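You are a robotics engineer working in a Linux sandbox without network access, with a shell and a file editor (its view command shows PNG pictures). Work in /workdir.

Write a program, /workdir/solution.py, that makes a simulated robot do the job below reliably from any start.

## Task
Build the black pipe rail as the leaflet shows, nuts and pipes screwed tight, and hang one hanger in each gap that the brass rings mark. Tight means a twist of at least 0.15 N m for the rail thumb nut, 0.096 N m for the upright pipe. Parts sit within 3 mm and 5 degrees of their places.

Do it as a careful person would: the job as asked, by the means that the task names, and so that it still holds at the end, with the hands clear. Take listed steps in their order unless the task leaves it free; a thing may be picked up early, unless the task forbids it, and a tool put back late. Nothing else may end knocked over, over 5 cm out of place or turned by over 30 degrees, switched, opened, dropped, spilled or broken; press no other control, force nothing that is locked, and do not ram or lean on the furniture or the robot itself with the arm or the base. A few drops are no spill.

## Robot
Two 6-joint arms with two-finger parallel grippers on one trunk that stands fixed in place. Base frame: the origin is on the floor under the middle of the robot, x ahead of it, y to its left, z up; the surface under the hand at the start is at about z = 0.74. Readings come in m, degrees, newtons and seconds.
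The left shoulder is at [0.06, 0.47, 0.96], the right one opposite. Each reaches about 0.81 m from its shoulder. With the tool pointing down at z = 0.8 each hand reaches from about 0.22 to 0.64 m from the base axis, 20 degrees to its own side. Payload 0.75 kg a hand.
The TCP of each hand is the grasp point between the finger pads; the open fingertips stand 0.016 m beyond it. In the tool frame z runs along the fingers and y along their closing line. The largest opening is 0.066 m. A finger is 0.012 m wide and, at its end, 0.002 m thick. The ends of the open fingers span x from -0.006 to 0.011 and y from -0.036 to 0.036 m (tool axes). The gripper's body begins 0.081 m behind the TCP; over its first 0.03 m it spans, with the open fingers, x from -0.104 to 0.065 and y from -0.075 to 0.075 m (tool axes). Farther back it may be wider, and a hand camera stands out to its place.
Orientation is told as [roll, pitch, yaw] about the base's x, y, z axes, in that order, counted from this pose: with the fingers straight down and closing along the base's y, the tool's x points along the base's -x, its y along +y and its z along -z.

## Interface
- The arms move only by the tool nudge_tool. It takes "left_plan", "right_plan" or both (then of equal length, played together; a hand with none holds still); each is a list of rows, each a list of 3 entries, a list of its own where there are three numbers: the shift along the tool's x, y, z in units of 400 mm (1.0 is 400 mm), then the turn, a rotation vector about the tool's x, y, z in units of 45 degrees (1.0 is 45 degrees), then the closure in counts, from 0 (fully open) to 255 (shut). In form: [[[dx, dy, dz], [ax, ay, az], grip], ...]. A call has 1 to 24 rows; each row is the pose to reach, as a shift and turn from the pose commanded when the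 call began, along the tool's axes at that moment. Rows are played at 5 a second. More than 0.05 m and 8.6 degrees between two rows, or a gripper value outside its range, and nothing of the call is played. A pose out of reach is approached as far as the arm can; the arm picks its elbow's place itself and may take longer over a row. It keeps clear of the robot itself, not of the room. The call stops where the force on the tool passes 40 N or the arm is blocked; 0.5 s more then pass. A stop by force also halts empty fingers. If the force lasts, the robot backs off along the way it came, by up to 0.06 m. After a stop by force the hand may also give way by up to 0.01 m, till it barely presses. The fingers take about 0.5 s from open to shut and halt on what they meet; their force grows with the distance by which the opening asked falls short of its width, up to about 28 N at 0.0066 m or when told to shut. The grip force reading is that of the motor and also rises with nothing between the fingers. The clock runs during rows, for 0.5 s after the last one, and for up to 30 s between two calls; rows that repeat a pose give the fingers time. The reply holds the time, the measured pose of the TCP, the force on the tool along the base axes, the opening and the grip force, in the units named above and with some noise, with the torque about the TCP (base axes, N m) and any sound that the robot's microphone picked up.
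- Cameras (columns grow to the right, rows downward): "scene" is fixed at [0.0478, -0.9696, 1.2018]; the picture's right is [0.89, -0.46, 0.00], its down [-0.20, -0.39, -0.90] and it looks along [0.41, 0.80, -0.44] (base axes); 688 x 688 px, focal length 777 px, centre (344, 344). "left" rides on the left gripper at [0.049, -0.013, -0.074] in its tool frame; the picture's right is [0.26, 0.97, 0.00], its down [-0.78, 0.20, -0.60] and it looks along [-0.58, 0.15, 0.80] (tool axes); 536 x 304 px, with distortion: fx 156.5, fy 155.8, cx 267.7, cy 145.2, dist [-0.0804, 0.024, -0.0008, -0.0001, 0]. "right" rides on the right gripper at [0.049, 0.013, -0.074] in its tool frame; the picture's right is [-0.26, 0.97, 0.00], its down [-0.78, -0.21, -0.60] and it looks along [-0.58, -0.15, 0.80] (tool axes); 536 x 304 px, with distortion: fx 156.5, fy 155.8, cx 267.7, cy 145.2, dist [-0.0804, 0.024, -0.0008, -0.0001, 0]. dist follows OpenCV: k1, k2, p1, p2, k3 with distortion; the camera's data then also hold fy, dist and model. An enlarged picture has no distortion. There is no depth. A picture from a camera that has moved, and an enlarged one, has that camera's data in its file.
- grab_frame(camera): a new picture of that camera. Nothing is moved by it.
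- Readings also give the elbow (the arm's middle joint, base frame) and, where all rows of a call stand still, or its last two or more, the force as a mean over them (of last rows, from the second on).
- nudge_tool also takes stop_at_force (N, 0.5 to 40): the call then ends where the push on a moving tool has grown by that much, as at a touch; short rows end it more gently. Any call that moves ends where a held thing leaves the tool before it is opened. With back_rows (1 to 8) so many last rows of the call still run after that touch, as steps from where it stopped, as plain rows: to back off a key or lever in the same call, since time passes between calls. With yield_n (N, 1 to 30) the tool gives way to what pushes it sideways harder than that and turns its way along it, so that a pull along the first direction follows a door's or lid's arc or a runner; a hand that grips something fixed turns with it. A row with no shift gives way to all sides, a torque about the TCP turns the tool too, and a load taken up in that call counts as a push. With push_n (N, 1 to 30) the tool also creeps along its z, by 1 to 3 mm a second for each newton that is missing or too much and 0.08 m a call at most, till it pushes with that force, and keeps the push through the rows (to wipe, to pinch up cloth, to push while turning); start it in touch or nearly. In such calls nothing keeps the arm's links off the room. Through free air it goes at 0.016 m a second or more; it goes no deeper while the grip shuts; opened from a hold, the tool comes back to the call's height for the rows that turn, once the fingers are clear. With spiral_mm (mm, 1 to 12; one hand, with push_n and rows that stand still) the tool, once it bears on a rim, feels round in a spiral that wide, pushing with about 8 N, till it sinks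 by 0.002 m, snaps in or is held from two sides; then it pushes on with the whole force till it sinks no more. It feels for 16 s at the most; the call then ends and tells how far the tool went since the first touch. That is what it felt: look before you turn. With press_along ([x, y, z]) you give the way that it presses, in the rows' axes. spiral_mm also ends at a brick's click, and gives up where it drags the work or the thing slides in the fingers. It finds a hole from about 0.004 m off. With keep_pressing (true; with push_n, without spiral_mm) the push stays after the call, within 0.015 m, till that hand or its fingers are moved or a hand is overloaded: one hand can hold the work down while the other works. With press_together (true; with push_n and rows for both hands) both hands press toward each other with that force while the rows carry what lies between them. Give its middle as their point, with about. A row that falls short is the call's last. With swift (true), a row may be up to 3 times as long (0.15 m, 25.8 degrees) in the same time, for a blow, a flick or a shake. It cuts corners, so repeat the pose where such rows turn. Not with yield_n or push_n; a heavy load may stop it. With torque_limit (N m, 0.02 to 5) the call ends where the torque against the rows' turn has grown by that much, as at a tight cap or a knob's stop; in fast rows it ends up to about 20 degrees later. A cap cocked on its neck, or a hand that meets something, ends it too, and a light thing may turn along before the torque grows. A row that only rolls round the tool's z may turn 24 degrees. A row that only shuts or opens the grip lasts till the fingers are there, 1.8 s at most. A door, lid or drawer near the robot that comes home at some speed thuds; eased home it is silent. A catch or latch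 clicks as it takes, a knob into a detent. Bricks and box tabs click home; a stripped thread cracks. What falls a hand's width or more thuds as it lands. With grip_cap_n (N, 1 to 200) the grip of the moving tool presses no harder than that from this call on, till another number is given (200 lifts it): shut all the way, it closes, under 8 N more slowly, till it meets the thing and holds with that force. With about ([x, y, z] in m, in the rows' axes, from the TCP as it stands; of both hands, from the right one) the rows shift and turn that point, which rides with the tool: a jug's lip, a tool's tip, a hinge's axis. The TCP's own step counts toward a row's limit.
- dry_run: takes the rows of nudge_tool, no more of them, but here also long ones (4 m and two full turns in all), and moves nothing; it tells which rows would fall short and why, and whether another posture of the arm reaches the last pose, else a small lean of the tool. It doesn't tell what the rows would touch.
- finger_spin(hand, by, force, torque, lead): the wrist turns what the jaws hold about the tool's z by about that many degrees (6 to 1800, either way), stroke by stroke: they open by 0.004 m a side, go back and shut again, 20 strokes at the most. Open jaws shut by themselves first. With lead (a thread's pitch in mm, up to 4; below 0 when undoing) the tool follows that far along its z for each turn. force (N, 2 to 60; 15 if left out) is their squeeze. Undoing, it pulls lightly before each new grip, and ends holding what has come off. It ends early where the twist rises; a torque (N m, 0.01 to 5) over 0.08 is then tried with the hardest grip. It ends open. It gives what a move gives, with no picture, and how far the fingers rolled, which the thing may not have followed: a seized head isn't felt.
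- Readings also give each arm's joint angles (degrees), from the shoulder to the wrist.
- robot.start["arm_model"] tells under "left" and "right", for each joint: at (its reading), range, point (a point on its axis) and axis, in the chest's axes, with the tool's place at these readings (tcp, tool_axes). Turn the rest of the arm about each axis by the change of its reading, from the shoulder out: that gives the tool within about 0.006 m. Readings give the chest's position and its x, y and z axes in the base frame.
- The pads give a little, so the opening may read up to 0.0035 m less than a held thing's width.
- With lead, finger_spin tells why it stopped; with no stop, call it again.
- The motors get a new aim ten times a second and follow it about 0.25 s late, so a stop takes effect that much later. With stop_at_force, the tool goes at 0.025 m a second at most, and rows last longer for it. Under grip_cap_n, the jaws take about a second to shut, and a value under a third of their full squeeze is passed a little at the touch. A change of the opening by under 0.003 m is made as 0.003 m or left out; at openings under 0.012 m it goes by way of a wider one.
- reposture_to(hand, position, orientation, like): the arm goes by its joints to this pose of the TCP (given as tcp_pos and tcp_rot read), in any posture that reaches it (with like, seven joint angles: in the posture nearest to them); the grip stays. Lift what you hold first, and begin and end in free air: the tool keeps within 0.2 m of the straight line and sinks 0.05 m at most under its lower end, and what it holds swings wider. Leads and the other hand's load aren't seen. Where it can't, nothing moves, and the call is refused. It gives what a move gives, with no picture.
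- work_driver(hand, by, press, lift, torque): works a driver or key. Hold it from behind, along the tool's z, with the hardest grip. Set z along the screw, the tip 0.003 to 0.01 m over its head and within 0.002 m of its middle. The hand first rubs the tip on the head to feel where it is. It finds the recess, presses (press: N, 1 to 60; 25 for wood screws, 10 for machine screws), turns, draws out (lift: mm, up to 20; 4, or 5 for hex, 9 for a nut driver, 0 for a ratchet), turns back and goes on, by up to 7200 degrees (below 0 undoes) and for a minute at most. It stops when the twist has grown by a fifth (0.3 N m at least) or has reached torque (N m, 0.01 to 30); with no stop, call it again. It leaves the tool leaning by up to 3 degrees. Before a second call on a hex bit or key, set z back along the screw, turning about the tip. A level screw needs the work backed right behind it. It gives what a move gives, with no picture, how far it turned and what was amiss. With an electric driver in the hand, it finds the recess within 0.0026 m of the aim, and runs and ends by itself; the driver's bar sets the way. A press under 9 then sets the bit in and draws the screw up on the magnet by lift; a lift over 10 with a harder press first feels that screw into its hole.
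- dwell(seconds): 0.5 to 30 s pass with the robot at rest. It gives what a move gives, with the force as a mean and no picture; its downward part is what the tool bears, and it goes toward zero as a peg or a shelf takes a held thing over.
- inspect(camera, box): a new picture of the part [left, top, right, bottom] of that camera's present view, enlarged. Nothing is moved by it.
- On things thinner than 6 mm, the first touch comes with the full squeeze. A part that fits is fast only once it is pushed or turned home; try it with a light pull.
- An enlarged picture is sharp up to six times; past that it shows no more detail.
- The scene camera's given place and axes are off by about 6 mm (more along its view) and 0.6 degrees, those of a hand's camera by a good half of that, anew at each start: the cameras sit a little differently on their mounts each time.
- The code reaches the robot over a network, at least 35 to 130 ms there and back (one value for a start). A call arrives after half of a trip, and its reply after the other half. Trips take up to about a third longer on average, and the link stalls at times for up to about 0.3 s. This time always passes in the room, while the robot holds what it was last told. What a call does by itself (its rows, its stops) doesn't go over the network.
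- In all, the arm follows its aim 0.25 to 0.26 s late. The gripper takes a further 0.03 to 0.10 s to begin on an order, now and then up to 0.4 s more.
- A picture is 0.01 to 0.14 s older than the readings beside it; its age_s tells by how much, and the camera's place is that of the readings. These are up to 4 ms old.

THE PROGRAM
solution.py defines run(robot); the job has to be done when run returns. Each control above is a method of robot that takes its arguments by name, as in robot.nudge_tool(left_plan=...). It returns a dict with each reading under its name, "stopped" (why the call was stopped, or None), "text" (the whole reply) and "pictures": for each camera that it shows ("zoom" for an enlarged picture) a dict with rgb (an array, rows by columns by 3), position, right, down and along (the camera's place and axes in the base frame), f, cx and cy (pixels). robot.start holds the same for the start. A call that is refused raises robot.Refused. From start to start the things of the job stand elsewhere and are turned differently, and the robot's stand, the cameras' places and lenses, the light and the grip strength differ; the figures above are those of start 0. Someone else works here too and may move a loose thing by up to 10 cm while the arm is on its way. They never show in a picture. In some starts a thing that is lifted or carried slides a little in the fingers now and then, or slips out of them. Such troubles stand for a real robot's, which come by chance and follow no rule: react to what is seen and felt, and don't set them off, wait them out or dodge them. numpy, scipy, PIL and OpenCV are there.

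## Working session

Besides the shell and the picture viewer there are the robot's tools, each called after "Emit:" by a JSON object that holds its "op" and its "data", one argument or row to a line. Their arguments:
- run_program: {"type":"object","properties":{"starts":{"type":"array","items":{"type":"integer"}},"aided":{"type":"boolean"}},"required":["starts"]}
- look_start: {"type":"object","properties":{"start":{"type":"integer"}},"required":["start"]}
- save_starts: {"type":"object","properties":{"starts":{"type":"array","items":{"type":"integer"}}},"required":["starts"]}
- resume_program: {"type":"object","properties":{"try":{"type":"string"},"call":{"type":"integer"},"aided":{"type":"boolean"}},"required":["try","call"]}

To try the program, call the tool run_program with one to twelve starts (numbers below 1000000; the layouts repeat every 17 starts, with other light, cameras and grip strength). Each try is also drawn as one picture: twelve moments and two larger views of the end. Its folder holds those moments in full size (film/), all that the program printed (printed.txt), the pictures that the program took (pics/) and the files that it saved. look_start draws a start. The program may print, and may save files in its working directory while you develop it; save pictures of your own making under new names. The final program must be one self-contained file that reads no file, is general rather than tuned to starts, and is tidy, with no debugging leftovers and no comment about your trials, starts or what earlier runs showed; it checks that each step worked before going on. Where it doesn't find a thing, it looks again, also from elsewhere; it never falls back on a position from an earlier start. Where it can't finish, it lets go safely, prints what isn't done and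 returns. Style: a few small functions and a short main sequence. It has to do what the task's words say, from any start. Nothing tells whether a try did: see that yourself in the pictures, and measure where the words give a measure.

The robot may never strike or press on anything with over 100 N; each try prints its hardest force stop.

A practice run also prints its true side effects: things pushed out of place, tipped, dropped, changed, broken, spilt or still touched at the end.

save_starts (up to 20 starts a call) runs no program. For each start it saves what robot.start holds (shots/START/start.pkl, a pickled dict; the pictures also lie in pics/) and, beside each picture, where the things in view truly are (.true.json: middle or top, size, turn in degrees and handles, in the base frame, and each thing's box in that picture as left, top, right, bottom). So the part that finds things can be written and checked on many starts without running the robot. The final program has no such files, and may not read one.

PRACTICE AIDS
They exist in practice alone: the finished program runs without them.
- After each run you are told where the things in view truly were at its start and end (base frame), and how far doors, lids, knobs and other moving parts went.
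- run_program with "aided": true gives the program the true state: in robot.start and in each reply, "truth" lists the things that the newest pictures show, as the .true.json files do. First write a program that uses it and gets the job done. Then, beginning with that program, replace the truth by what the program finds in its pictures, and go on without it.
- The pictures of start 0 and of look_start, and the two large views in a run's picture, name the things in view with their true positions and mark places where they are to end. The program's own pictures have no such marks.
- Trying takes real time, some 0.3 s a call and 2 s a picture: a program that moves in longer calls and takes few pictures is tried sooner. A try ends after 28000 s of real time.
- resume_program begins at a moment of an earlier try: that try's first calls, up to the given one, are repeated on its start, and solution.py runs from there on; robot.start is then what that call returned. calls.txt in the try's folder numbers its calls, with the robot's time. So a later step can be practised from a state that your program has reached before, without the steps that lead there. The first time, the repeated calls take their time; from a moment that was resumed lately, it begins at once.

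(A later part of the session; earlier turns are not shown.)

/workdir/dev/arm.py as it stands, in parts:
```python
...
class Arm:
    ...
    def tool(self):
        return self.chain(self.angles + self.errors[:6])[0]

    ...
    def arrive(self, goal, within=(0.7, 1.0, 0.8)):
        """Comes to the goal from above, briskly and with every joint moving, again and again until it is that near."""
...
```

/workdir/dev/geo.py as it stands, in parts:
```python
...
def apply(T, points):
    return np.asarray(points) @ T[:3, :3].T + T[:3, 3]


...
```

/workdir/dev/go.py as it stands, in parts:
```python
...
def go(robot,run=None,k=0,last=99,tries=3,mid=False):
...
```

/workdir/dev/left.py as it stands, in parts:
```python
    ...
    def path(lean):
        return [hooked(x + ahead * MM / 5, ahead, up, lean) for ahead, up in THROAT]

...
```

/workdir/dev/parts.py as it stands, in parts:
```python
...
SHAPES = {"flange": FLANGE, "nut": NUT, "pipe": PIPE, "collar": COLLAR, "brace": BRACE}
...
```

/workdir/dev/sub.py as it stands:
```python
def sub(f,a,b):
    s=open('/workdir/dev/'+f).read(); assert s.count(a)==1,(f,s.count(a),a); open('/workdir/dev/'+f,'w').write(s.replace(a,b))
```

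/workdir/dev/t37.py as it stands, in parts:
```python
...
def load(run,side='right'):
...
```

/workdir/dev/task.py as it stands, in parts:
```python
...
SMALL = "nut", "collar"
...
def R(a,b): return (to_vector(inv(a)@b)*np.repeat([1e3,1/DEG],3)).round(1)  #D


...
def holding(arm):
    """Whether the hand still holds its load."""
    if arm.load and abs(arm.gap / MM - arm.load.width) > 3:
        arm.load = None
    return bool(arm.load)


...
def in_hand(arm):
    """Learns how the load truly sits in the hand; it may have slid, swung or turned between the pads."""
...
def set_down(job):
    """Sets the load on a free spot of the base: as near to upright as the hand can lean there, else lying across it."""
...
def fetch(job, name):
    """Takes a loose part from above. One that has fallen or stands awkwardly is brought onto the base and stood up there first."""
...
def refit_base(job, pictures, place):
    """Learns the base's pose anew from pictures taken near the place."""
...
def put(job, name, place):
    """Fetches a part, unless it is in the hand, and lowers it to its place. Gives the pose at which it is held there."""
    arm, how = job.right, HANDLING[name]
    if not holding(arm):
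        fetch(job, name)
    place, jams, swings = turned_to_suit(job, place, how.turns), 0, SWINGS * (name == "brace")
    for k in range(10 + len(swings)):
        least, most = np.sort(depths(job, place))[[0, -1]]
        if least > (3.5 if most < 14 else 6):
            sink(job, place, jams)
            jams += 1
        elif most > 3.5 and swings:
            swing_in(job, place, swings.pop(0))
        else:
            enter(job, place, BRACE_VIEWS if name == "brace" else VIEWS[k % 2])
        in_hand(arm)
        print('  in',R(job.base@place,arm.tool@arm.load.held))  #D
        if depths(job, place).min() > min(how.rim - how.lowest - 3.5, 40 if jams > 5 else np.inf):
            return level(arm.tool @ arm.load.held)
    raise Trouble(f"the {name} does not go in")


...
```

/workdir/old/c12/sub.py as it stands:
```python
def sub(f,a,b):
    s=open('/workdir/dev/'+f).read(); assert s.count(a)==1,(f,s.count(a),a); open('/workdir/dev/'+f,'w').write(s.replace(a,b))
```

```bash
cd /workdir; cat dev/see.py
```

```text
from arm import *

# ---------------------------------------------------------------- finding things

def SEEN(arm,*a): getattr(arm.robot,'seen',lambda *a:0)(*a)  #D
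CELL = 2 * MM
AREA = np.stack(np.meshgrid(np.arange(0.16, 0.70, CELL), np.arange(-0.70, 0.50, CELL), indexing="ij"), -1)


def top_view(picture, z):
    """What the picture shows on the level z of the work area, as multiples of the table's colour; NaN where unseen."""
    points = np.dstack([AREA, np.full(AREA.shape[:2], z)])
    colours = cv2.remap(picture.rgb, picture.pixels(points).astype(np.float32), None, cv2.INTER_LINEAR) + 4.0
    seen = picture.shows(points.reshape(-1, 3)).reshape(AREA.shape[:2])
    green = (colours[..., 1] - colours[..., 0])[seen]
    table = np.median(colours[seen][green >= np.percentile(green, 85)], axis=0)
    return np.where(seen[..., None], colours / table, np.nan)


def warmth(colours):
    return (colours[..., 0] - colours[..., 2]) / (colours[..., 0] + colours[..., 2])


def oak(colours):
    return np.clip((warmth(colours) - 0.21) / 0.05, -1, 1)


def brass(colours):
    return np.maximum(warmth(colours) - 0.25, 0) / 0.15


def black(colours):
    return np.clip((0.6 - colours.max(-1)) / 0.15, -1, 1)


def bare(colours):
    return (colours[..., 0] < 1.07 * colours[..., 1]) & (colours[..., 1] > 0.45)


# A look is a patch of colour and the parts that it may be, each with the way that it rests and the turns to try.
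# A part counts as found with the least share of its edges, if it comes out no further than play off the floor.
Look = namedtuple("Look", "cue floor heights size yaws least parts play", defaults=[[], 0.012])
ANY_WAY, ROUND, UPRIGHT = range(-90, 90, 5), range(0, 360, 15), pose()
BASE_LOOK = Look(oak, TABLE + BOARD, [0], (0.34, 0.14), ANY_WAY, 0.75)
RAIL_LOOK = Look(black, TRAY, [0.028], (0.27, 0.018), ANY_WAY, 0.45)
STANDING = [Look(oak, TRAY + 0.014, [0.01], (0.296, 0.044), ANY_WAY, 0.8, [("brace", UPRIGHT, (-2, 0, 2))]),
            Look(black, TRAY, [0.005], (0.066, 0.066), [0], 0.6, [("flange", UPRIGHT, ANY_WAY)]),
            Look(black, TRAY, [0.035, 0.09, 0.145], (0.014, 0.014), [0], 0.6, [("pipe", UPRIGHT, [0])], 0.006),
            Look(brass, TRAY, [0.013], (0.02, 0.02), [0], 0.7, [("collar", UPRIGHT, [0]), ("nut", UPRIGHT, [0])])]
FALLEN = [STANDING[0]._replace(floor=TRAY + 0.007, least=0.55),
          Look(black, TRAY, [0.012], (0.066, 0.066), [0], 0.5, [("flange", UPRIGHT, ANY_WAY)]
               + [("flange", pose(z=0.01, pitch=18) @ pose(yaw=yaw), ROUND) for yaw in range(0, 180, 30)]),
          Look(black, TRAY, [0.008], (0.15, 0.017), ANY_WAY, 0.6, [("pipe", pose(-0.075, 0, 0.0084, pitch=90), range(-4, 5, 2))]),
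          STANDING[3]._replace(least=0.62)]
TUMBLES = [pose(pitch=pitch, yaw=yaw) @ pose(z=-10 * MM) for pitch in range(50, 181, 13)
           for yaw in np.linspace(0, 360, int(26 * np.sin(pitch * DEG)) + 1, endpoint=False)]


def beyond_box(points, length, width):
    return np.maximum(abs(points[..., 0]) - length / 2, abs(points[..., 1]) - width / 2)


def cells_in(T):
    """The cells of the work area in the frame T."""
    return (AREA - T[:2, 3]) @ T[:2, :2]


def box_sums(values, length, width, yaw):
    """For each cell, the sum of the values under a box round it, in square metres."""
    n = int(np.hypot(length, width) / 2 / CELL)
    near = np.dstack(np.mgrid[-n:n + 1, -n:n + 1]) * CELL @ pose(yaw=yaw)[:2, :2]
    box = np.clip(0.5 - beyond_box(near, length, width) / CELL, 0, 1)
    return cv2.filter2D(values, -1, box * length * width / box.sum(), borderType=cv2.BORDER_REPLICATE)


def standout(values, length, width, yaw, rim=0.024):
    """For each cell, by how much the values under a box exceed those round the box."""
    inner, outer = (box_sums(values, length + more, width + more, yaw) for more in (0, rim))
    return inner / (length * width) - (outer - inner) / (rim * (length + width + rim))


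def spots(picture, look, where=True):
    """Yields the rough poses at which a part's colour stands out, the surest first."""
    levels = [np.nan_to_num(look.cue(top_view(picture, look.floor + height))) for height in look.heights]
    table = np.array([np.min([standout(level, *look.size, yaw) for level in levels], axis=0) for yaw in look.yaws]) * where
    while table.max() > 0.6:
        k, i, j = np.unravel_index(table.argmax(), table.shape)
        T = pose(*AREA[i, j], look.floor, yaw=look.yaws[k])
        yield T
        table[:, beyond_box(cells_in(T), *look.size) < look.size[1] / 2] = 0


def spot_base(picture, work=BASE):
    """The base as one picture shows it, or None."""
    for T in spots(picture, BASE_LOOK):
        T, share = refine([picture], Shape(PLANK.edges, solids=work.solids), T, (15, 15, 15, 3, 3, 3), (12, 8, 6, 4, 3, 2))
        if share > BASE_LOOK.least:
            return T
    return None


def bare_table(pictures):
    return np.any([bare(top_view(picture, TABLE + 3 * MM)) for picture in pictures], axis=0)


def clutter(pictures, base):
    """1 for each cell where no picture shows the bare table or the base, and the x of the table's near edge."""
    table = bare_table(pictures)
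    edge = AREA[np.argmax(table[:, abs(AREA[0, :, 1] + 0.15) < 0.15].mean(1) > 0.35), 0, 0]
    free = table | (beyond_box(cells_in(base), 0.352, 0.152) < 0)
    free = np.where(AREA[..., 0] < edge + 3 * CELL, AREA[..., 0] > max(edge - 0.015, 0.205), free)
    return cv2.morphologyEx(1.0 - free, cv2.MORPH_OPEN, np.ones((5, 5))), edge


def hand_pose(x, y, z, yaw=0.0, tilt=0.0, roll=0.0):
    """The fingers point down, tilted away from the camera's side; at yaw 0 they close along y."""
    return pose(x, y, z, roll, -tilt, yaw) @ DOWN


def views_over(arm, base, aside, lean, count=8):
    """Poses within reach, turned in all sorts of ways, with the camera above the base or that far toward the shoulder."""
    random, views = np.random.default_rng(0), []
    for easing in np.linspace(0, 1, 5000):
        leaning = len(views) * 2.4 + random.normal() * (10 * aside + 3 * easing)
        T = hand_pose(0, 0, 0, random.uniform(-180, 180), lean * np.cos(leaning) - 10, 1.1 * lean * np.sin(leaning))
        eye = apply(base, [random.uniform(-0.12, 0.12), 0, random.uniform(0.25, 0.31)])
        eye[:2] += random.uniform(0.5, 1) * (aside + 0.2 * easing) * unit(arm.pivots[0, :2] - eye[:2])
        T[:3, 3] = eye - (T @ arm.mount)[:3, 3]
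        ends = apply(inv(T @ arm.mount) @ base, [(0.15, 0, 0), (-0.15, 0, 0)])
        in_view = (abs(ends[:, 0]) < 1.2 * ends[:, 2]) & (abs(ends[:, 1] / ends[:, 2] + 0.45) < 0.4)
        angles = arm.angles_for(T) if in_view.any() and T[0, 3] < 0.54 and T[2, 3] > 0.94 + aside / 8 else None
        if angles is not None and angles[2] > 25 and abs(angles[3]) < 60:
            views.append((angles[5], T))
        if len(views) == count:
            break
    return [T for _, T in sorted(views, key=lambda view: view[0])]


def facing(point, eye):
    """A pose at the point whose z looks at the eye."""
    T = pose(*point)
    T[:3, :3] = Rotation.align_vectors([eye - point], [(0, 0, 1)])[0].as_matrix()
    return T


def sight_ends(arm, work, base):
    """Close pictures of the work's ends, each with the work's pose as the camera has it."""
    whole = arm.look()
    if work is BASE:
        T = spot_base(whole)
    else:
        pivot = facing(apply(base, (0, 0, 0.04)), whole.camera[:3, 3])
        T, _ = fit([whole], work, base, 50, range(-8, 9, 2), (8, 8, 15, 5, 5, 3), pivot)
    points = np.zeros((0, 3)) if T is None else whole.edges(work, T)[0]
    ends = [points[end * points[:, 0] > 0.07] for end in (1, -1)]
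    pictures = [arm.look(apply(T, end), 15 * MM) for end in ends if len(end) > 20]
    if not pictures:
        return []
    T, share = refine(pictures, work, T, (8, 8, 8, 3, 3, 2), (10, 6, 4, 3, 2))
    SEEN(arm,pictures[0],work,T,share)  #D
    return [(picture, inv(picture.camera) @ T) for picture in pictures if share > 0.58]


def sight_fingers(arm):
    """A picture of the open fingers, their edges, and the tool's pose as the camera has it."""
    tips = join(finger(side, arm.gap)[0] for side in (1, -1))
    picture = arm.look(apply(arm.tool, [(0, 0.04, 0.02), (0, -0.04, 0.02), (0, 0, -0.02)]))
    picture.screen = Shape()
    T, _ = refine([picture], tips, search([picture], tips, arm.tool, (12, 12, 12), step=0.8), (2, 2, 2, 0.3, 0.3, 0.3))
    SEEN(arm,picture,tips,T,_)  #D
    arm.errors[6:9] += to_vector(inv(T) @ arm.tool)[:3]
    return picture, tips, inv(picture.camera) @ T


def fit_errors(arm, tips, sightings, work, base):
    """Sets the arm's errors so that all pictures agree. Gives the base's pose."""
    pictures = [tips[0]] + [picture for picture, _ in sightings]
    shapes = [tips[1]] + [work] * len(sightings)
    poses = [tips[0].camera @ tips[2]] + [picture.camera @ T for picture, T in sightings]
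    poses[1:] = [T @ pose(yaw=180 * (T[:2, 0] @ base[:2, 0] < 0)) for T in poses[1:]]

    def place(x):
        for picture in pictures:
            picture.camera = arm.camera(picture.angles, x[:12])
        return [arm.chain(tips[0].angles + x[:6])[0]] + [base @ pose(*x[12:15], yaw=x[15])] * len(sightings)

    x = np.zeros(16)
    for reaches in ((300, 30, 8), (6,), (4,), (3,)):
        pairs = [match(*triple, reaches[-1]) for triple in zip(pictures, shapes, poses)]
        weights = np.concatenate([pair[3] for pair in pairs])

        def misses(x):
            return np.concatenate([((picture.pixels(apply(T, points)) - uv) * n).sum(1)
                                   for picture, T, (points, uv, n, _) in zip(pictures, place(x), pairs)])
        for reach in reaches:
            x = adjust(misses, weights, x, np.r_[ERROR_SPREAD, 0.03, 0.03, 1 * MM, 3], reach)
        poses = place(x)
    arm.errors = x[:12]
    e=x[:12].copy(); e[6:]*=np.repeat([1e3,1/DEG],3); print('cal',len(sightings),np.percentile(abs(misses(x))[weights>.5],[50,75,90]).round(2),e.round(2),(x[12:]*[1e3,1e3,1e3,1]).round(1))  #D
    return poses[1]


def calibrate(arm, work, base, aside=0.0, lean=25):
    """Looks at the work from many sides to learn the arm's errors. Gives the base's pose as this arm has it."""
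    sightings, tips = [], None
    for view in views_over(arm, base, aside, lean):
        arm.travel(view, 0.94 + aside / 4)
        tips = tips or sight_fingers(arm)
        sightings += sight_ends(arm, work, base)
    if len(sightings) < 7:
        raise Trouble("the base is not seen well")
    return fit_errors(arm, tips, sightings, work, pose(*base[:2, 3], TABLE + BOARD, yaw=yaw_of(base)))


SURVEY = [(0.36, -0.08, 15), (0.36, -0.28, 15), (0.52, -0.24, -30), (0.44, -0.48, -30), (0.36, -0.40, 15),
          (0.24, -0.52, 105), (0.36, -0.52, 105), (0.48, -0.52, 105), (0.40, -0.12, 105)]


def fit(pictures, shape, guess, span, turns=(0,), spread=(5, 5, 5, 3, 3, 4), pivot=None):
    """The shape's pose within span mm of the guess and the share of its edges found. Span, turns and spread go by the pivot's axes."""
    inner = np.eye(4) if pivot is None else inv(pivot) @ guess
    T = search(pictures, shape.at(inner), guess @ inv(inner), span * np.array([1, 1, 0]), turns)
    T, share = refine(pictures, shape.at(inner), T, spread, (10, 6, 4, 3, 2, 2))
    return T @ inner, share


def sight(arm, shape, guess, span=12, details=None, load=Shape(), **options):
    """Takes a close picture of the shape, or one of each set of points in details, and fits it there."""
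    pictures = [arm.look(apply(guess, points), (span + 3) * MM, load) for points in details or [shape.points()]]
    T, share = fit(pictures, shape, guess, span, **options)
    for k,p in enumerate(pictures): SEEN(arm,p,shape,T,share,k+1-len(pictures))  #D
    return T, share


def aboard(base, T, margin=0.0):
    return beyond_box(apply(inv(base), T[:3, 3]), 0.34, 0.14) < margin


def middle_of(name, T):
    return apply(T, SHAPES[name].points().mean(0) * (0, 0, 1))


def inside(shape, name, T):
    return shape.distance(apply(T, [(0, 0, SHAPES[name].points()[:, 2].max() / 2)])) < 4 * MM


def identify(pictures, look, guess):
    """The part that best fits close pictures of the spot: its share of edges found, its name and its pose."""
    found = []
    for name, rest, turns in look.parts:
        T, share = fit(pictures, SHAPES[name], guess @ rest, 12, turns, (5, 5, 5, 4, 4, 6), guess)
        found.append((share * (abs((T - guess @ rest)[2, 3]) < look.play), name, T))
        if found[-1][0] > 0.75:
            break
    return max(found, key=lambda candidate: candidate[0])


def yellow(picture, points):
    """Up to 1 for each point at which a close picture shows brass, down to -1 where it shows something else."""
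    colours = cv2.remap(cv2.GaussianBlur(picture.rgb, (0, 0), 1), picture.pixels(points).astype(np.float32), None, cv2.INTER_LINEAR)
    _, g, b = cv2.split(colours + 4.0)
    cue = cv2.morphologyEx(np.clip(((g - b) / (g + b) - 0.3) / 0.04, -1, 1), cv2.MORPH_CLOSE, np.ones((5, 5)))
    return cue * picture.shows(points.reshape(-1, 3)).reshape(cue.shape)


def silhouette(pictures, shape, middle, span):
    """The tumbled pose within span mm of the middle at which the shape covers most brass, and how many square mm that is."""
    shifts, table = (np.indices([2 * span + 1] * 3).reshape(3, -1).T - span) * MM, 0
    for picture in pictures:
        eye = picture.camera[:3, 3]
        plane = facing(middle, eye)
        cells = apply(plane, np.dstack([*np.mgrid[-40:41, -40:41], np.zeros((81, 81))]) * MM)
        cue, behind = yellow(picture, cells), (1.1 * cells - 0.1 * eye)[20:61, 20:61].reshape(-1, 3)
        local = shifts @ plane[:3, :3]
        i, j = np.round(40 + local[:, :2] / MM / (1 - local[:, 2:] / norm(eye - middle))).astype(int).T
        masks = [1.0 * shape.at(pose(*middle) @ T).hides(behind, eye).reshape(41, 41) for T in TUMBLES]
        table += np.array([cv2.filter2D(cue, -1, mask)[i, j] for mask in masks])
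    tumble, shift = np.unravel_index(table.argmax(), table.shape)
    return pose(*middle + shifts[shift]) @ TUMBLES[tumble], table.max() / len(pictures)


def identify_tumbled(pictures, names, guess):
    """Of the small parts with these names, the one whose outline best fits the brass at the spot: that area, its name and its pose."""
    found = []
    for name in names:
        T, _ = silhouette(pictures, SHAPES[name], apply(guess, (0, 0, 0.013)), 16)
        T, area = silhouette(pictures, SHAPES[name], middle_of(name, T), 3)
        found.append((area, name, refine(pictures, SHAPES[name], T, (2, 2, 2, 8, 8, 0.1), (4, 3, 2, 2))[0]))
    return max(found, key=lambda candidate: candidate[0])


def unknown_spots(picture, look, base, known):
    """Yields the spots near the camera that the shape known() does not account for."""
    eye = picture.camera[:3, 3]
    away = norm(AREA - eye[:2], axis=-1)
    for guess in spots(picture, look, (away < 0.25) & (away > max(look.heights) / 2) & (AREA[..., 0] > 0.2) & (AREA[..., 1] < 0.08)):
        raised = pose(*(base[2, 3] - look.floor) * (eye - guess[:3, 3]) / (eye[2] - look.floor)) @ guess
        guess = raised if aboard(base, raised) and look.cue is not oak else guess
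        if not known().hides(apply(guess, [(0, 0, look.heights[0] - 2 * MM)]), eye)[0]:
            yield guess


def find_base(arm, work, guess):
    """Looks for the base from above, first where it was. Of its two like poses, gives the one nearer to the guess."""
    for x, y, yaw in [(*guess[:2, 3], (yaw_of(guess) + 145) % 180 - 40), (0.38, -0.14, 0), (0.42, -0.16, 105), (0.4, -0.3, 105)]:
        arm.travel(arm.drawn_in(hand_pose(x, y, 1.02, yaw, -5)), 1.02)
        T = spot_base(arm.look(), work)
        if T is not None:
            T = pose(*T[:2, 3], guess[2, 3], yaw=yaw_of(T) + 180 * (T[:2, 0] @ guess[:2, 0] < 0))
            return level(refine([arm.look(apply(T, PLANK.points()))], work, T, (8, 8, 0.5, 0.05, 0.05, 3), (12, 8, 6, 4, 3, 2))[0])
    raise Trouble("the base is not to be seen")
```

```bash
cd /workdir; cat dev/arm.py; sed -n '/^def in_hand/,/^def tool_for/p' dev/task.py
```

```text
from parts import *

# ---------------------------------------------------------------- an arm

OPEN = 66
JOINTS = [0, 1, 3, 4, 5, 6]
PLAY = np.array([0.27, 0.72, 0.5, 0.14, 0.17, 0.36])   # degrees that a joint's aim leads it by, for its friction
SAG = np.array([0, 0.115, 0.1, 0, 0, 0])               # degrees a joint gives for each N m of the arm's weight
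ERROR_SPREAD = np.r_[[3, 1, 1, 4, 3, 4], [4 * MM] * 3, [0.35 * DEG] * 3]
Load = namedtuple("Load", "name held width home")


class Trouble(Exception):
    """A step did not work."""


def camera_pose(shot):
    T = pose(*shot["position"])
    T[:3, :3] = Rotation.from_matrix(np.array([shot["right"], shot["down"], shot["along"]]).T).as_matrix()
    return T


class Arm:
    """An arm with its camera. Poses are true ones: the joints' and the camera mount's errors are taken out."""

    def __init__(self, robot, side):
        self.robot, self.side = robot, side
        model, chest = robot.start["arm_model"][side], np.array(robot.start["chest position"])
        self.axes = unit(np.array(model["axis"])[JOINTS])
        self.pivots = np.array(model["point"])[JOINTS] + chest
        self.limits = np.array(model["range"])[JOINTS]
        self.rest = np.array(model["at"])[JOINTS]
        self.rest_tool = pose(*(model["tcp"] + chest))
        self.rest_tool[:3, :3] = Rotation.from_matrix(np.array(model["tool_axes"]).T).as_matrix()
        self.lens = robot.start["pictures"][side]
        self.mount = inv(self.rest_tool) @ camera_pose(self.lens)
        self.mount[:3, 3] = 0.0486, np.copysign(0.0129, self.mount[1, 3]), -0.074
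        self.lens_offset = self.lens["position"] - (self.rest_tool @ self.mount)[:3, 3]
        self.errors = np.zeros(12)
        self.angles, self.slack, self.closure, self.still, self.load = self.rest.copy(), np.zeros(6), 0, True, None
        self.note(robot.start)

    # kinematics

    def chain(self, angles):
        """The tool's pose, and the joints' axes and pivots."""
        T, axes, pivots = np.eye(4), [], []
        for axis, pivot, turn in zip(self.axes, self.pivots, (angles - self.rest) * DEG):
            axes.append(T[:3, :3] @ axis)
            pivots.append(apply(T, pivot))
            joint = from_vector(np.r_[0, 0, 0, axis * turn])
            joint[:3, 3] = pivot - joint[:3, :3] @ pivot
            T = T @ joint
        return T @ self.rest_tool, np.array(axes), np.array(pivots)

    def solve(self, goal, angles):
        """The joint angles near the given ones that bring the tool to the goal, or None."""
        for _ in range(40):
            T, axes, pivots = self.chain(angles)
            miss = np.r_[goal[:3, 3] - T[:3, 3], to_vector(goal @ inv(T))[3:]]
            if abs(miss).max() < 1e-6:
                return angles
            step = np.linalg.lstsq(np.c_[np.cross(axes, T[:3, 3] - pivots), axes].T, miss, rcond=None)[0] / DEG
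            angles = (angles + step * min(1, 25 / abs(step).max()) + 180) % 360 - 180
            angles[2] = max(angles[2], 5)
        return None

    def angles_for(self, goal, near=None):
        """The readings at which the tool truly is at the goal, or None."""
        if near is None:
            near = np.array([self.heading(apply(goal, (0, 0, -0.2))) * self.axes[0, 2], 30, 80, 0, 60, 0])
            near[5] = yaw_of(inv(self.chain(near)[0]) @ goal) * np.sign(self.axes[5] @ self.rest_tool[:3, 2])
        angles = self.solve(goal, near + self.errors[:6])
        if angles is not None and angles[4] < 0:
            angles = self.solve(goal, angles * (1, 1, 1, 1, -1, 1) + (0, 0, 0, 180, 0, 180) + 0.01)
        if angles is not None and (abs(angles - self.errors[:6] - self.limits.mean(1)) < np.ptp(self.limits, axis=1) / 2 - 2).all():
            return angles - self.errors[:6]
        return None

    def reaching(self, goal, near=None):
        """The readings for the goal; at the end of its range, the wrist may fall a little short of the turn."""
        for turn in 0, 4, -4, 8, -8:
            angles = self.angles_for(goal @ pose(yaw=turn), near)
            if angles is not None:
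                return angles
        raise Trouble(f"the {self.side} hand does not reach {goal[:3, 3].round(3)}")

    def strain(self, goal):
        """How awkward it is to come down to the goal: 1 or more with the wrist near its limit or straight, infinite out of reach."""
        postures = [self.angles_for(above(goal, mm)) for mm in (-3, 0, 40)]
        if any(angles is None for angles in postures):
            return np.inf
        bend, roll = np.min(postures, axis=0)[4], np.abs(postures).max(0)[5]
        return roll / 500 + (roll > 168) + 5 * (bend < 12)

    def sag(self, angles):
        T, axes, pivots = self.chain(angles)
        weights = [((pivots[1] + pivots[2]) / 2, 7.8), ((pivots[2] + pivots[4]) / 2, 8.8), (apply(T, [0, 0, -0.12]), 7.8)]
        moments = [sum(np.cross(p - pivots[j], [0, 0, -w]) @ axes[j] for p, w in weights[j - 1:]) for j in (1, 2)]
        return SAG * np.r_[0, moments, 0, 0, 0]

    @property
    def tool(self):
        return self.chain(self.angles + self.errors[:6])[0]

    def camera(self, angles, errors):
        return self.chain(angles + errors[:6])[0] @ from_vector(errors[6:]) @ self.mount

    # readings

    def note(self, reply):
        self.reply, self.gap = reply, reply[self.side + "_finger_gap"]
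        self.force, self.twist = np.array(reply[self.side + "_force"]), reply[self.side + "_moment"][2]
        read = pose(*reply[self.side + "_tcp_pos"], *reply[self.side + "_tcp_rot"]) @ DOWN
        self.note_pose(read, np.array(reply[self.side + "_joint angles"])[JOINTS])

    def note_pose(self, read, rough):
        fine = self.solve(read, rough)
        angles = rough if fine is None or abs(fine - rough).max() > 1 else fine
        self.slack = self.slack - (angles - self.angles)
        self.angles = angles

    def settle(self):
        if not self.still:
            self.note(self.robot.dwell(seconds=0.5))
            self.still = True

    def look(self, points=None, margin=10 * MM, load=Shape()):
        """A picture of these points and a margin round them, or of the whole view; load is what the hand holds."""
        self.settle()
        box = [0, 0, *self.lens["rgb"].shape[1::-1]]
        if points is not None:
            local = apply(inv(self.camera(self.angles, self.errors)), np.reshape(points, (-1, 3)))
            local[:, 2] = np.maximum(local[:, 2], 0.4 * norm(local, axis=1))
            uv = cv2.projectPoints(local, np.zeros(3), np.zeros(3), np.diag([1.0, 1, 1]), np.array(self.lens["dist"]))[0]
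            uv = uv[:, 0] * self.lens["f"] + [self.lens["cx"], self.lens["cy"]]
            half = np.maximum(np.ptp(uv, axis=0) / 2 + margin * self.lens["f"] / local[:, 2].min(), 26)
            half = np.minimum(half, np.array(box[2:]) / 2)
            middle = np.clip((uv.min(0) + uv.max(0)) / 2, half, box[2:] - half)
            box = [int(v) for v in np.r_[middle - half, middle + half]]
        shot = self.robot.inspect(camera=self.side, box=box)["pictures"]["zoom"]
        self.note_pose(pose(*-self.lens_offset) @ camera_pose(shot) @ inv(self.mount), self.angles)
        screen = (fingers(self.gap) + load).at(inv(from_vector(self.errors[6:]) @ self.mount))
        picture = Picture(shot, self.camera(self.angles, self.errors), screen)
        picture.angles = self.angles
        self.last = picture  #D
        return picture

    # motion

    def rows(self, aims):
        """The rows that give the joints these aims, less their sag."""
        poses = [self.chain(aim - self.sag(aim))[0] for aim in [self.angles + self.slack] + aims]
        steps = [to_vector(inv(poses[0]) @ T) for T in poses[1:]]
        return [[list(step[:3] / 0.4), list(step[3:] / DEG / 45), self.closure] for step in steps]

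    def clears_body(self, goal):
        """Whether the robot lets the tool come down to the goal."""
        aims = list(np.linspace(self.angles, self.reaching(above(goal, 40)), 5)[1:]) + [self.reaching(above(goal, -3))]
        short_rows = self.robot.dry_run(**{self.side + "_plan": self.rows(aims)})["text"].split("(")[0]
        return str(len(aims)) not in short_rows

    def play(self, aims, may_stop=False, **options):
        """Takes the joints through these aims, to the first one in as many rows as it needs. Tells whether it was stopped."""
        shift, turn, _ = self.rows(aims[:1])[0]
        n = int(max(norm(shift) / 0.1, norm(turn) / 0.16)) + 1
        aims = list(np.linspace(self.angles + self.slack, aims[0], n + 1)[1:-1]) + aims
        reply = self.robot.nudge_tool(**{self.side + "_plan": self.rows(aims)}, **options)
        self.slack, self.still = aims[-1] - self.angles, False
        self.note(reply)
        if "commanded pose is now the measured one" in reply["text"] or "push_n" in options:
            self.slack = self.sag(self.angles)
        excess = self.slack - np.clip(self.slack, -PLAY, PLAY)
        self.slack -= excess if "out of reach" in reply["text"] else 0.15 * np.clip(excess, -1, 1)
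        if reply["stopped"] and not may_stop:
            raise Trouble(reply["stopped"].split(";")[0])
        return bool(reply["stopped"])

    def follow(self, path, **options):
        """Moves through the joint angles of the path; each joint's aim leads it by its play."""
        for first in range(0, len(path), 20):
            aims, here, slack = [], self.angles, np.clip(self.slack, -PLAY, PLAY)
            for angles in path[first:first + 20]:
                slack = np.clip(slack + 2 * PLAY * (angles - here) / 0.15, -PLAY, PLAY)
                aims.append(angles + slack)
                here = angles
            if self.play(aims, **options):
                return

    def path_to(self, goal, step=30 * MM):
        """Joint angles along the straight line to the goal."""
        start, end, path = self.tool[:3, 3], self.reaching(goal), []
        turns = [self.chain(self.angles + (end - self.angles) * k / 8)[0] for k in range(9)]
        turn = 8 * max(norm(to_vector(inv(a) @ b)[3:]) for a, b in zip(turns, turns[1:])) / DEG
        n = int(max(norm(goal[:3, 3] - start) / step, turn / min(6.5, step / MM / 2))) + 1
        for share in np.arange(1, n + 1) / n:
            rough = self.angles + (end - self.angles) * share
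            T = self.chain(rough + self.errors[:6])[0]
            T[:3, 3] = start + (goal[:3, 3] - start) * share
            angles = self.angles_for(T, rough)
            path.append(rough if angles is None else angles)
        return path

    def move(self, goal, step=30 * MM):
        self.follow(self.path_to(goal, step))

    def drawn_in(self, T):
        """The pose, moved toward the shoulder as far as is needed to reach it."""
        wrist = apply(T, [0, 0, -0.2]) - self.pivots[1]
        over = max(norm(wrist[:2]) - np.sqrt(0.595 ** 2 - wrist[2] ** 2), 0)
        return pose(*-over * unit(wrist[:2])) @ T

    def travel(self, goal, height):
        """Goes up to that height, where the wrist may have to stand upright, then across and down to the goal."""
        for T in (self.tool, goal):
            if T[2, 3] < height - 5 * MM:
                T = self.drawn_in(pose(z=height - T[2, 3]) @ T)
                self.move(T if self.angles_for(T) is not None else self.drawn_in(level(T @ DOWN) @ DOWN))
        self.move(goal)

    def heading(self, point):
        return np.arctan2(*(point[:2] - self.pivots[0, :2])[::-1]) / DEG

    def miss(self, goal):
        """How far the tool is off the goal: across and up in mm, and turned in degrees."""
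        shift = (goal[:3, 3] - self.tool[:3, 3]) / MM
        return np.array([norm(shift[:2]), abs(shift[2]), norm(to_vector(inv(self.tool) @ goal)[3:]) / DEG])

    def arrive(self, goal, within=(0.7, 1.0, 0.8)):
        """Comes to the goal from above, briskly and with every joint moving, again and again until it is that near."""
        end = self.reaching(goal)
        away = self.reaching(above(goal, 18), end) - end
        away += np.copysign(0.9, away)
        self.move(self.chain(end + away + self.errors[:6])[0])
        aim = end - np.copysign(PLAY, away)
        for k in range(12):
            self.play([aim + away] * 3 + [aim + away / 2, aim])
            if (self.miss(goal) < within).all():
                return
            if k > 2 and self.miss(goal)[:2].max() > 10:
                raise Trouble(f"the {self.side} hand is held up")
            aim = self.angles + self.slack + (end - self.angles) * max(1 / (k + 1), 0.4)

    def step(self, goal, leading=1):
        """Shifts the aim by what the tool is off a near goal. Joints that are not leading drop their lead and creep no further."""
        self.play([self.reaching(goal, self.angles) + self.slack * leading])

    def trace(self, goals):
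        """Steps through the poses, each time making up for the last miss. Tells whether it kept to them."""
        for goal in goals:
            for _ in range(4):
                self.step(goal)
                if self.miss(goal)[:2].max() < 1.8:
                    break
            print(' %.1f,%.1f'%tuple(self.miss(goal)[:2]),end='')  #D
            if self.miss(goal)[:2].max() > 5:
                return False
        return True

    def roll(self, turn, pace=21, **options):
        """Turns the last joint alone. Tells whether something stopped it."""
        n = int(abs(turn) / pace) + 1
        aims = [self.angles + self.slack + np.r_[0, 0, 0, 0, 0, turn * (k + 1) / n] for k in range(n)]
        return self.play(aims, may_stop=True, **options)

    def grip(self, mm, leading=1):
        """Opens or shuts the fingers to this gap. Gives the gap that they come to."""
        self.closure = int(np.clip(255 * (1 - mm / 64.8), 0, 255))
        self.play([self.angles + self.slack * leading] * 2, may_stop=True)
        return self.gap / MM
def in_hand(arm):
    """Learns how the load truly sits in the hand; it may have slid, swung or turned between the pads."""
    if not holding(arm):
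        raise Trouble("the part has left the hand")
    shape = SHAPES[arm.load.name]
    points = apply(arm.load.held, shape.points())
    points = points[points[:, 0] < 0.04]
    far = norm(points, axis=1)
    details = [points] if far.max() < 0.08 else [points[far < 0.05], points[far > far.max() - 0.04]]
    pictures = [arm.look(apply(arm.tool, some), 8 * MM) for some in details]
    T, share, pads = None, -1, arm.tool @ pose(z=12 * MM, roll=90)
    for span, swing, enough in (6, 1, 0.75), ((5, 24, 0), 1, 0.45), (6, 3, 0):
        turns = swing * np.linspace(-12, 12, 2 * swing * int(far.max() / 0.006) + 1)
        found = fit(pictures, shape, arm.tool @ arm.load.held, span, turns, (2, 2, 1, 0.5, 1, 2), pads)
        T, share = found if found[1] > share + 0.08 else (T, share)
        if share > enough:
            break
    if arm.load.name == "flange":
        turned_to, more = fit(pictures, shape, T, 0, range(-24, 25, 2), (1, 1, 1, 1, 1, 2))
        print('   flange',R(T,turned_to)[5],'%.2f %.2f'%(share,more))  #D
        T = turned_to if more > share + 0.04 else T
    for k,p in enumerate(pictures): SEEN(arm,p,shape,T,share,k+1-len(pictures))  #D
    d=R(arm.tool @ arm.load.held,T); (abs(d).max()>.8 or share<.6) and print('  inhand',d,'%.2f'%share,arm.gap)  #D
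    if share > 0.35:
        arm.load = arm.load._replace(held=inv(arm.tool) @ T)


def tool_for(arm, T):
```

```bash
cd /workdir; cat dev/drag.py dev/main.py; cat tmp/stub.py; cat dev/go.py
```

```text
from see import *

# ---------------------------------------------------------------- planning how to slide the base; a place is its x, y and yaw

def turned(vectors, yaw):
    c, s = np.cos(yaw * DEG), np.sin(yaw * DEG)
    return np.stack([vectors[..., 0] * c - vectors[..., 1] * s, vectors[..., 0] * s + vectors[..., 1] * c], -1)


def overreach(places, arm, points, reach, yaws, edge):
    """By how many metres the base at these places would be out of reach, turned away, too near, or have feet off the table."""
    yaw = (places[:, 2] + 90) % 180 - 90
    over = [norm(places[:, :2] + turned(np.array(point), yaw) - arm.pivots[0, :2], axis=1) - reach for point in points]
    post = places[:, 0] - POST * np.cos(yaw * DEG)
    foot = post - 0.018 - 0.045 * abs(np.sin(yaw * DEG))
    over += [0.003 * (yaws[0] - yaw), 0.003 * (yaw - yaws[1]), 0.265 - post, 3 * (edge + 0.016 - foot)]
    return np.maximum(over, 0).sum(0)


def trailed(places, moves):
    """Where the base comes to lie by the moves, each a point of the base and the shift of that point."""
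    lever, shifts = turned(moves[:, :2], places[:, 2]), moves[:, 2:]
    swing = lever[:, 0] * shifts[:, 1] - lever[:, 1] * shifts[:, 0]
    yaw = places[:, 2] + swing / (0.145 ** 2 + (lever ** 2).sum(1)) / DEG
    return np.c_[places[:, :2] + lever + shifts - turned(moves[:, :2], yaw), yaw]


def plan_slide(obstacles, base, handles, shoulder, reach, misplaced):
    """The moves by the handles that leave the base least misplaced, brush few things and stretch the arm little beyond reach."""
    brushed = np.array([box_sums(obstacles, 0.34, 0.14, yaw) + 0.1 * box_sums(obstacles, 0.37, 0.17, yaw)
                        for yaw in range(0, 180, 2)], np.float32)

    def toll(places):
        i, j = np.clip((places[:, :2] - AREA[0, 0]) / CELL + 0.5, 0, np.array(obstacles.shape) - 1).astype(int).T
        return 1 + 3e4 * brushed[np.round(places[:, 2] / 2).astype(int) % 90, i, j]
    moves = np.array([(*handle, *turned(np.array([0.016, 0]), way)) for handle in handles for way in range(0, 360, 30)])
    places, spent, plans = np.array([[*base[:2, 3], yaw_of(base)]]), np.zeros(1), np.zeros((1, 0), int)
    best = (np.inf, [])
    for _ in range(40):
        total = spent + 2e4 * misplaced(places) + 30 * toll(places)
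        best = min(best, (total.min(), list(plans[total.argmin()])))
        kept = np.argsort(total)[:2500]
        before, move = np.repeat(kept, len(moves)), np.tile(np.arange(len(moves)), len(kept))
        grip = places[before, :2] + turned(moves[move, :2], places[before, 2]) - shoulder
        places, stretch = trailed(places[before], moves[move]), np.maximum(norm(grip, axis=1), norm(grip + moves[move, 2:], axis=1))
        change = np.minimum(600 * norm(moves[plans[before, -1]] - moves[move], axis=1), 25) if plans.size else 120
        spent = spent[before] + toll(places) + change + (75 * np.maximum(stretch - reach, 0)) ** 3
        order = np.argsort(spent)
        cells = np.round(np.c_[places / (0.008, 0.008, 4), move // 12][order]) @ (1, 1e3, 1e6, 1e9)
        kept = order[np.unique(cells, return_index=True)[1]]
        places, spent, plans = places[kept], spent[kept], np.c_[plans[before[kept]], move[kept]]
    return moves[best[1]]


def first_pull(base, plan, trail):
    """The base's poses along as much of the plan as one grip can do, and further by the share of a move that the soft arm trails."""
    moves = plan[np.cumsum(norm(plan - plan[0], axis=1) > 0.0165) == 0][:7]
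    places = [np.array([[*base[:2, 3], yaw_of(base)]])]
    for move in np.r_[moves, moves[-1:] * (1, 1, trail, trail)]:
        places.append(trailed(places[-1], move[None]))
    return [pose(x, y, base[2, 3], yaw=yaw) for x, y, yaw in np.concatenate(places)]


def stud_holds(arm, path, stud):
    """The tool's poses that take a stud along the path: the fingers close along the pull and lean as far as the reach needs."""
    points = np.array([apply(T, (*stud, 0)) for T in path])
    stretch = norm(points[:, :2] - arm.pivots[0, :2], axis=1).max()
    tilt, heading = np.arcsin(np.clip((stretch - 0.53) / 0.21, 0, 0.6)) / DEG, arm.heading(points[0])
    turn = (np.arctan2(*(points[-1] - points[0])[1::-1]) / DEG - heading) % 180 - 90
    hand = hand_pose(0, 0, (13 + tilt / 6) * MM, heading, tilt) @ pose(yaw=-turn) @ pose(-3 * MM, 0, -10 * MM)
    return [pose(*point) @ hand for point in points]


def brace_holds(arm, path, end):
    """The tool's poses that take the brace along the path, with the hand's long side toward the farther pipe."""
    return [T @ hand_pose(end[0] / 2, 0, 54 * MM, 180 * (end[0] > 0)) for T in path]


Handles = namedtuple("Handles", "points holds opening trail")
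STUDS = Handles(np.array([(x, y) for x in (-POST, POST) for y in (-STUD, STUD)]), stud_holds, 26, 0.4)
BRACE_ENDS = Handles(np.array([(-0.06, 0), (0.06, 0)]), brace_holds, 60, 1.0)


def pull(arm, holds, opening):
    """Grips at the first pose and moves through the others, higher outward since the soft arm sinks. Tells whether the grip held."""
    outward = unit(holds[-1][:2, 3] - holds[0][:2, 3]) @ unit(holds[0][:2, 3] - arm.pivots[0, :2])
    arm.grip(opening)
    arm.travel(arm.drawn_in(above(holds[0], 40)), 0.96)
    arm.arrive(holds[0], (1.5, 2, 3))
    if arm.grip(0) > 3:
        g=arm.gap  #D
        arm.follow([arm.reaching(above(hold, 5 * outward), arm.angles) for hold in holds[1:]], may_stop=True)
        print('  pulled',((arm.tool-holds[-1])[:3,3]*1e3).round(),arm.force,'gap',g,arm.gap)  #D
    held = arm.gap > 3 * MM
    arm.grip(opening, leading=0)
    arm.move(arm.drawn_in(above(arm.tool, 40)))
    arm.grip(OPEN)
    return held
from left import *

# ---------------------------------------------------------------- the whole job


def calibrate_right(job):
    job.left.move(REST["left"])
    job.base = calibrate(job.right, BASE, find_base(job.right, BASE, job.base))
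    look_round(job)


def withdraw(arm):
    """Frees the hand from the work and takes it to its rest, with its load if it has one."""
    if not holding(arm):
        arm.grip(arm.gap / MM + 10, leading=0)
        ways = [arm.drawn_in(T) for T in (backed(arm.tool, 45), above(arm.tool, 45))]
        arm.move(next((T for T in ways if arm.angles_for(T) is not None), arm.tool), 15 * MM)
    arm.travel(REST[arm.side], 1.05)
    if not arm.load:
        arm.grip(OPEN)


def put_back(arm):
    arm.travel(above(arm.load.home, 30), 1.05)
    arm.arrive(above(arm.load.home, 20), (1, 2, 2))
    lower(arm, arm.load.home)
    arm.load = None


def recover(job, afresh):
    """Takes stock after a step has failed; to begin afresh, the hands put their loads back."""
    for arm in job.left, job.right:
        if holding(arm) and afresh:
            put_back(arm)
        withdraw(arm)
    if not job.right.load:
        job.base, job.next_hanger = find_base(job.right, job.built, job.base), None
        if job.needed and job.clutter is not None:
            look_round(job)


def attempt(job, step, *details):
    """Tries a step several times. Tells whether it worked."""
    for k in range(6):
        job.retrying = k > 0
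        try:
            if job.retrying:
                recover(job, k > 1)
            step(job, *details)
            return True
        except (Trouble, job.right.robot.Refused, ValueError, cv2.error) as trouble:
            print("Trouble:", trouble)
    return False


def clear_hands(job):
    for arm in job.left, job.right:
        if holding(arm):
            put_back(arm)
        withdraw(arm)


ENDS = POST, -POST
STEPS = [("finding the base", calibrate_right),
         ("sliding the base within the right hand's reach", slide_to_right_hand),
         *[("a flange", fit_part, "flange", pose(x, 0, SEAT)) for x in ENDS],
         *[("a thumb nut", fit_part, "nut", pose(x, y, SEAT + 5 * MM)) for x in ENDS for y in (STUD, -STUD)],
         *[("a pipe", fit_part, "pipe", pose(x, 0, SEAT + 6 * MM)) for x in ENDS],
         *[("a collar", fit_part, "collar", pose(x, 0, SEAT + 17 * MM)) for x in ENDS],
         ("the brace", fit_part, "brace", pose(z=SEAT + 37 * MM)),
         ("sliding the base within the left hand's reach", slide_to_left_hand),
         ("finding the base with the left camera", calibrate_left),
         ("the top rail", fit_rail),
         *[("a hanger", hang, x) for x in GAPS],
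         ("the last check of the top rail", straighten_rail)]


def run(robot):
    job, steps = Job(robot), list(STEPS)
    while steps and attempt(job, *steps[0][1:]):
        steps.pop(0)
    try:
        clear_hands(job)
    except (Trouble, robot.Refused) as trouble:
        print("The hands are not clear:", trouble)
    print("Not done: " + ", ".join(step[0] for step in steps) if steps else "Done.")
import sys; sys.path.insert(0,'/workdir/dev')
from go import *
@wrap
def run(robot): go(robot,tries=4)
from exp import wrap, say
from rec import keep, restore
import main
from main import *
def go(robot,run=None,k=0,last=99,tries=3,mid=False):
    if run: job=restore(robot,run,'%02d'%(k-1)); job.right.note(robot.start); job.left.note(robot.start)
    else: job=Job(robot)
    for a in (job.left,job.right) if mid else ():
        if abs(a.slack).max()>3: a.slack=a.sag(a.angles); a.closure=255
    for i in range(k,min(last+1,len(STEPS))):
        name,f,*args=STEPS[i]; print('>>',i,name)
        for n in range(int(mid and i==k),tries):
            job.retrying=n>0
            try:
                if n: recover(job,n>1)
                f(job,*args); break
            except (Trouble,robot.Refused) as e:
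                import traceback
                print('TROUBLE call',robot.n,repr(e),' < '.join(f.name for f in traceback.extract_tb(e.__traceback__)[:0:-1]))
        else: print('FAILED',i,name); return
        keep(job,'%02d'%i)
    if last>=len(STEPS)-1: clear_hands(job)
    print('DONE')


def inject(counts):
    """dev: lets loads fall in mid-carry"""
    import task
    real=task.carry; counts=Counter(counts); import os; rng=np.random.default_rng(int(os.getcwd().split('start')[-1]))
    def carry(job,goal):
        a=job.right; name=a.load.name
        if counts[name]>0 and a.load.held[2,2]<-.9 and job.anchor is not None and norm((goal-a.tool)[:2,3])>.1:
            counts[name]-=1; move=a.move; share=rng.uniform(.2,.8)
            def broken(g,step=30*MM):
                if norm((g-a.tool)[:2,3])<.08: return move(g,step)
                path=a.path_to(g,step); a.move=move; k=int(len(path)*share); a.follow(path[:k+1]); a.closure=60; a.follow(path[k+1:k+3]); print('INJECTED',name,(a.tool[:3,3]*1e3).round()); raise Trouble('dropped')
            a.move=broken
        try: return real(job,goal)
        finally: a.__dict__.pop('move',None)
    task.carry=carry


def drops(robot,n=4):
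    """dev: after the slide, drops small parts in awkward places and fetches them again"""
    import os,traceback; no=int(os.getcwd().split('start')[-1]); rng=np.random.default_rng(no); job=Job(robot); a=job.right
    def tried(f,*args,tries=4):
        for k in range(tries):
            try:
                if k: recover(job,k>1)
                f(job,*args); return True
            except (Trouble,robot.Refused) as e: print('TROUBLE call',robot.n,repr(e),' < '.join(f.name for f in traceback.extract_tb(e.__traceback__)[:0:-1]))
    for i in range(4):
        print('>>',i)
        if not tried(*STEPS[i][1:]): print('FAILED',i); return
        keep(job,'%02d'%i)
    for i in range(n):
        name='collar' if i==2 else 'nut'
        if not tried(fetch,name): print('FAILED fetch'); return
        side=np.sign(apply(inv(job.base),(0.4,-0.6,0))[1]); spot=apply(job.base,(rng.uniform(-.09,.08),side*rng.uniform(.05,.115),0))
        yaw=rng.uniform(-60,60); tilt=rng.choice([-1,1])*rng.uniform(25,55); h=rng.uniform(.03,.07)
        G=hand_pose(*spot[:2],.775+h,yaw,tilt)
        if a.angles_for(G) is None or not a.clears_body(G): G=hand_pose(*spot[:2],.775+h,yaw,abs(tilt))
        try: carry(job,G)
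        except Trouble as e: print(e)
        a.load=None; a.grip(40); print('>> DROP',i,name,(a.tool[:3,3]*1e3).round(),'base',job.base[:2,3].round(3)); recover(job,False)
        for k in range(3):
            fallen=[(m,T) for m,T in job.things if not upright(T)]
            if not fallen and not job.missing(): break
            # only the dropped one counts as loose
            loose=job.loose
            def only(m): 
                L=Job.loose(job,m); F=[T for T in L if not upright(T)]
                return F or ([] if m in job.missing() else L)
            job.loose=only
            ok=tried(fetch,name); del job.loose
            if not ok: print('LOST',i); return
            print('STOOD',i,robot.n); set_down(job)
        keep(job,'d%d'%i)
    print('DONE')


def brace_trials(robot,run,errors):
    """dev: enters the brace with deliberate errors at the near end, swings it in, lifts it off again"""
    import task
    job=restore(robot,run,'11'); arm=job.right; arm.note(robot.start); job.left.note(robot.start); job.bumps=[]
    fetch(job,'brace'); place=turned_to_suit(job,pose(z=SEAT+37*MM),(0,180)); real=task.refit_base
    for n,(near,far) in enumerate(errors):
        def wrong(job,pictures,place):
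            real(job,pictures,place); print('  singles',[R(job.base@pose(e*POST),level(fit([p],job.built,job.base,2,(0,),(5,5,.01,.01,.01,.01))[0])@pose(e*POST))[:2].tolist() for p,e in zip(pictures,(1,-1,1,1))])
            job.base=job.base@pose(y=(near+far)/2*MM,yaw=(far-near)/250/DEG)
        task.refit_base=wrong; print('>> trial',near,far,'call',robot.n)
        enter(job,place,BRACE_VIEWS); in_hand(arm); print('  depths',depths(job,place).round(1))
        for turn in SWINGS:
            if depths(job,place).min()>3.5 or depths(job,place).max()<3.5: break
            swing_in(job,place,turn); in_hand(arm); print('  depths',depths(job,place).round(1),'hand pitch %.0f'%(np.arcsin(arm.tool[0,2])/DEG))
        for k in range(8):
            if depths(job,place).max()<-5: break
            start=arm.tool; t0=np.ptp(depths(job,place)); arm.move(above(start,12),3*MM); in_hand(arm); print('  lift',depths(job,place).round(1),R(job.base@place,arm.tool@arm.load.held)[[0,1,5]])
            if np.ptp(depths(job,place))>t0+10:
                arm.move(pose(*turned(np.array([1.2*MM,0]),137*k))@start,3*MM); in_hand(arm); print('  back',depths(job,place).round(1))
        else: print('STUCK'); return
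        if abs(arm.load.held[2,0])>.2:
            print('regrip'); put_back(arm); withdraw(arm); look_round(job); fetch(job,'brace')
```

```bash
cd /workdir; mkdir -p old/c13; cp dev/{geo,parts,arm,see,drag,task,left,main}.py old/c13/; cd dev; cat > /tmp/x.py <<'E'
from sub import sub
sub('task.py','''    shape = SHAPES[arm.load.name]
    points = apply(arm.load.held, shape.points())
    points = points[points[:, 0] < 0.04]''','''    shape, small = SHAPES[arm.load.name], arm.load.name in SMALL
    points = apply(arm.load.held, shape.points())
    points = points[points[:, 0] < 0.04]''')
sub('task.py','''    for span, swing, enough in (6, 1, 0.75), ((5, 24, 0), 1, 0.45), (6, 3, 0):''','''    for span, swing, enough in (6, 1, 0.75), ((5, 24, 0), 1, 0.7 if small else 0.45), (8, 8, 0) if small else (6, 3, 0):''')
sub('task.py','''def tool_for(arm, T):''','''def askew(load):
    """Whether a small part has swung too far between the pads to be put on."""
    return load.name in SMALL and load.held[2, 2] > -0.87


def tool_for(arm, T):''')
sub('task.py','''    in_hand(arm)
    refit_base(job, pictures, place)
    arm.arrive(''','''    in_hand(arm)
    refit_base(job, pictures, place)
    if askew(arm.load):
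        return
    arm.arrive(''')
sub('task.py','''    if not holding(arm):
        fetch(job, name)
    place, jams''','''    if holding(arm) and askew(arm.load):
        set_down(job)
    if not holding(arm):
        fetch(job, name)
    place, jams''')
sub('task.py','''        print('  in',R(job.base@place,arm.tool@arm.load.held))  #D
''','''        print('  in',R(job.base@place,arm.tool@arm.load.held))  #D
        if askew(arm.load):
            break
''')
E
PYTHONPATH=.:$PYTHONPATH python /tmp/x.py; cat > /workdir/solution.py <<'E'
import sys; sys.path.insert(0,'/workdir/dev')
from go import *
@wrap
def run(robot): go(robot,tries=4,last=7)
E
cat /workdir/runs/064_start229/printed.txt; cat /workdir/runs/064_start227/printed.txt; cat /workdir/runs/064_start233/printed.txt
```

```text
Trouble: the flange is no longer where it was
Trouble: the nut does not get tight
Trouble: the nut is not where it was left
Trouble: the right hand does not reach [ 0.526 -0.22   0.806]
Trouble: stopped in row 4 (right hand): the held thing left the tool
Trouble: the right hand does not reach [ 0.527 -0.221  0.807]
Trouble: the nut is not where it was left
Trouble: the right hand does not reach [ 0.24  -0.146  0.78 ]
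Trouble: the right hand does not reach [ 0.338 -0.152  0.786]
Trouble: the nut is not where it was left
Trouble: the right hand is held up
Trouble: no standing nut is to be seen
Not done: a thumb nut, a thumb nut, a pipe, a pipe, a collar, a collar, the brace, sliding the base within the left hand's reach, finding the base with the left camera, the top rail, a hanger, a hanger, a hanger, a hanger, a hanger, a hanger, the last check of the top rail
Trouble: the nut is not where it was left
Trouble: stopped in row 5 (right hand): the held thing left the tool
Trouble: the nut is not where it was left
Trouble: the nut is not where it was left
Trouble: stopped in row 15 (right hand): the held thing left the tool
Trouble: the part has left the hand
Trouble: stopped in row 6 (right hand): the held thing left the tool
Done.
Trouble: stopped in row 5 (right hand): the held thing left the tool
Trouble: stopped in row 5 (right hand): the held thing left the tool
Trouble: stopped in row 1 (right hand): the held thing left the tool
Done.
```

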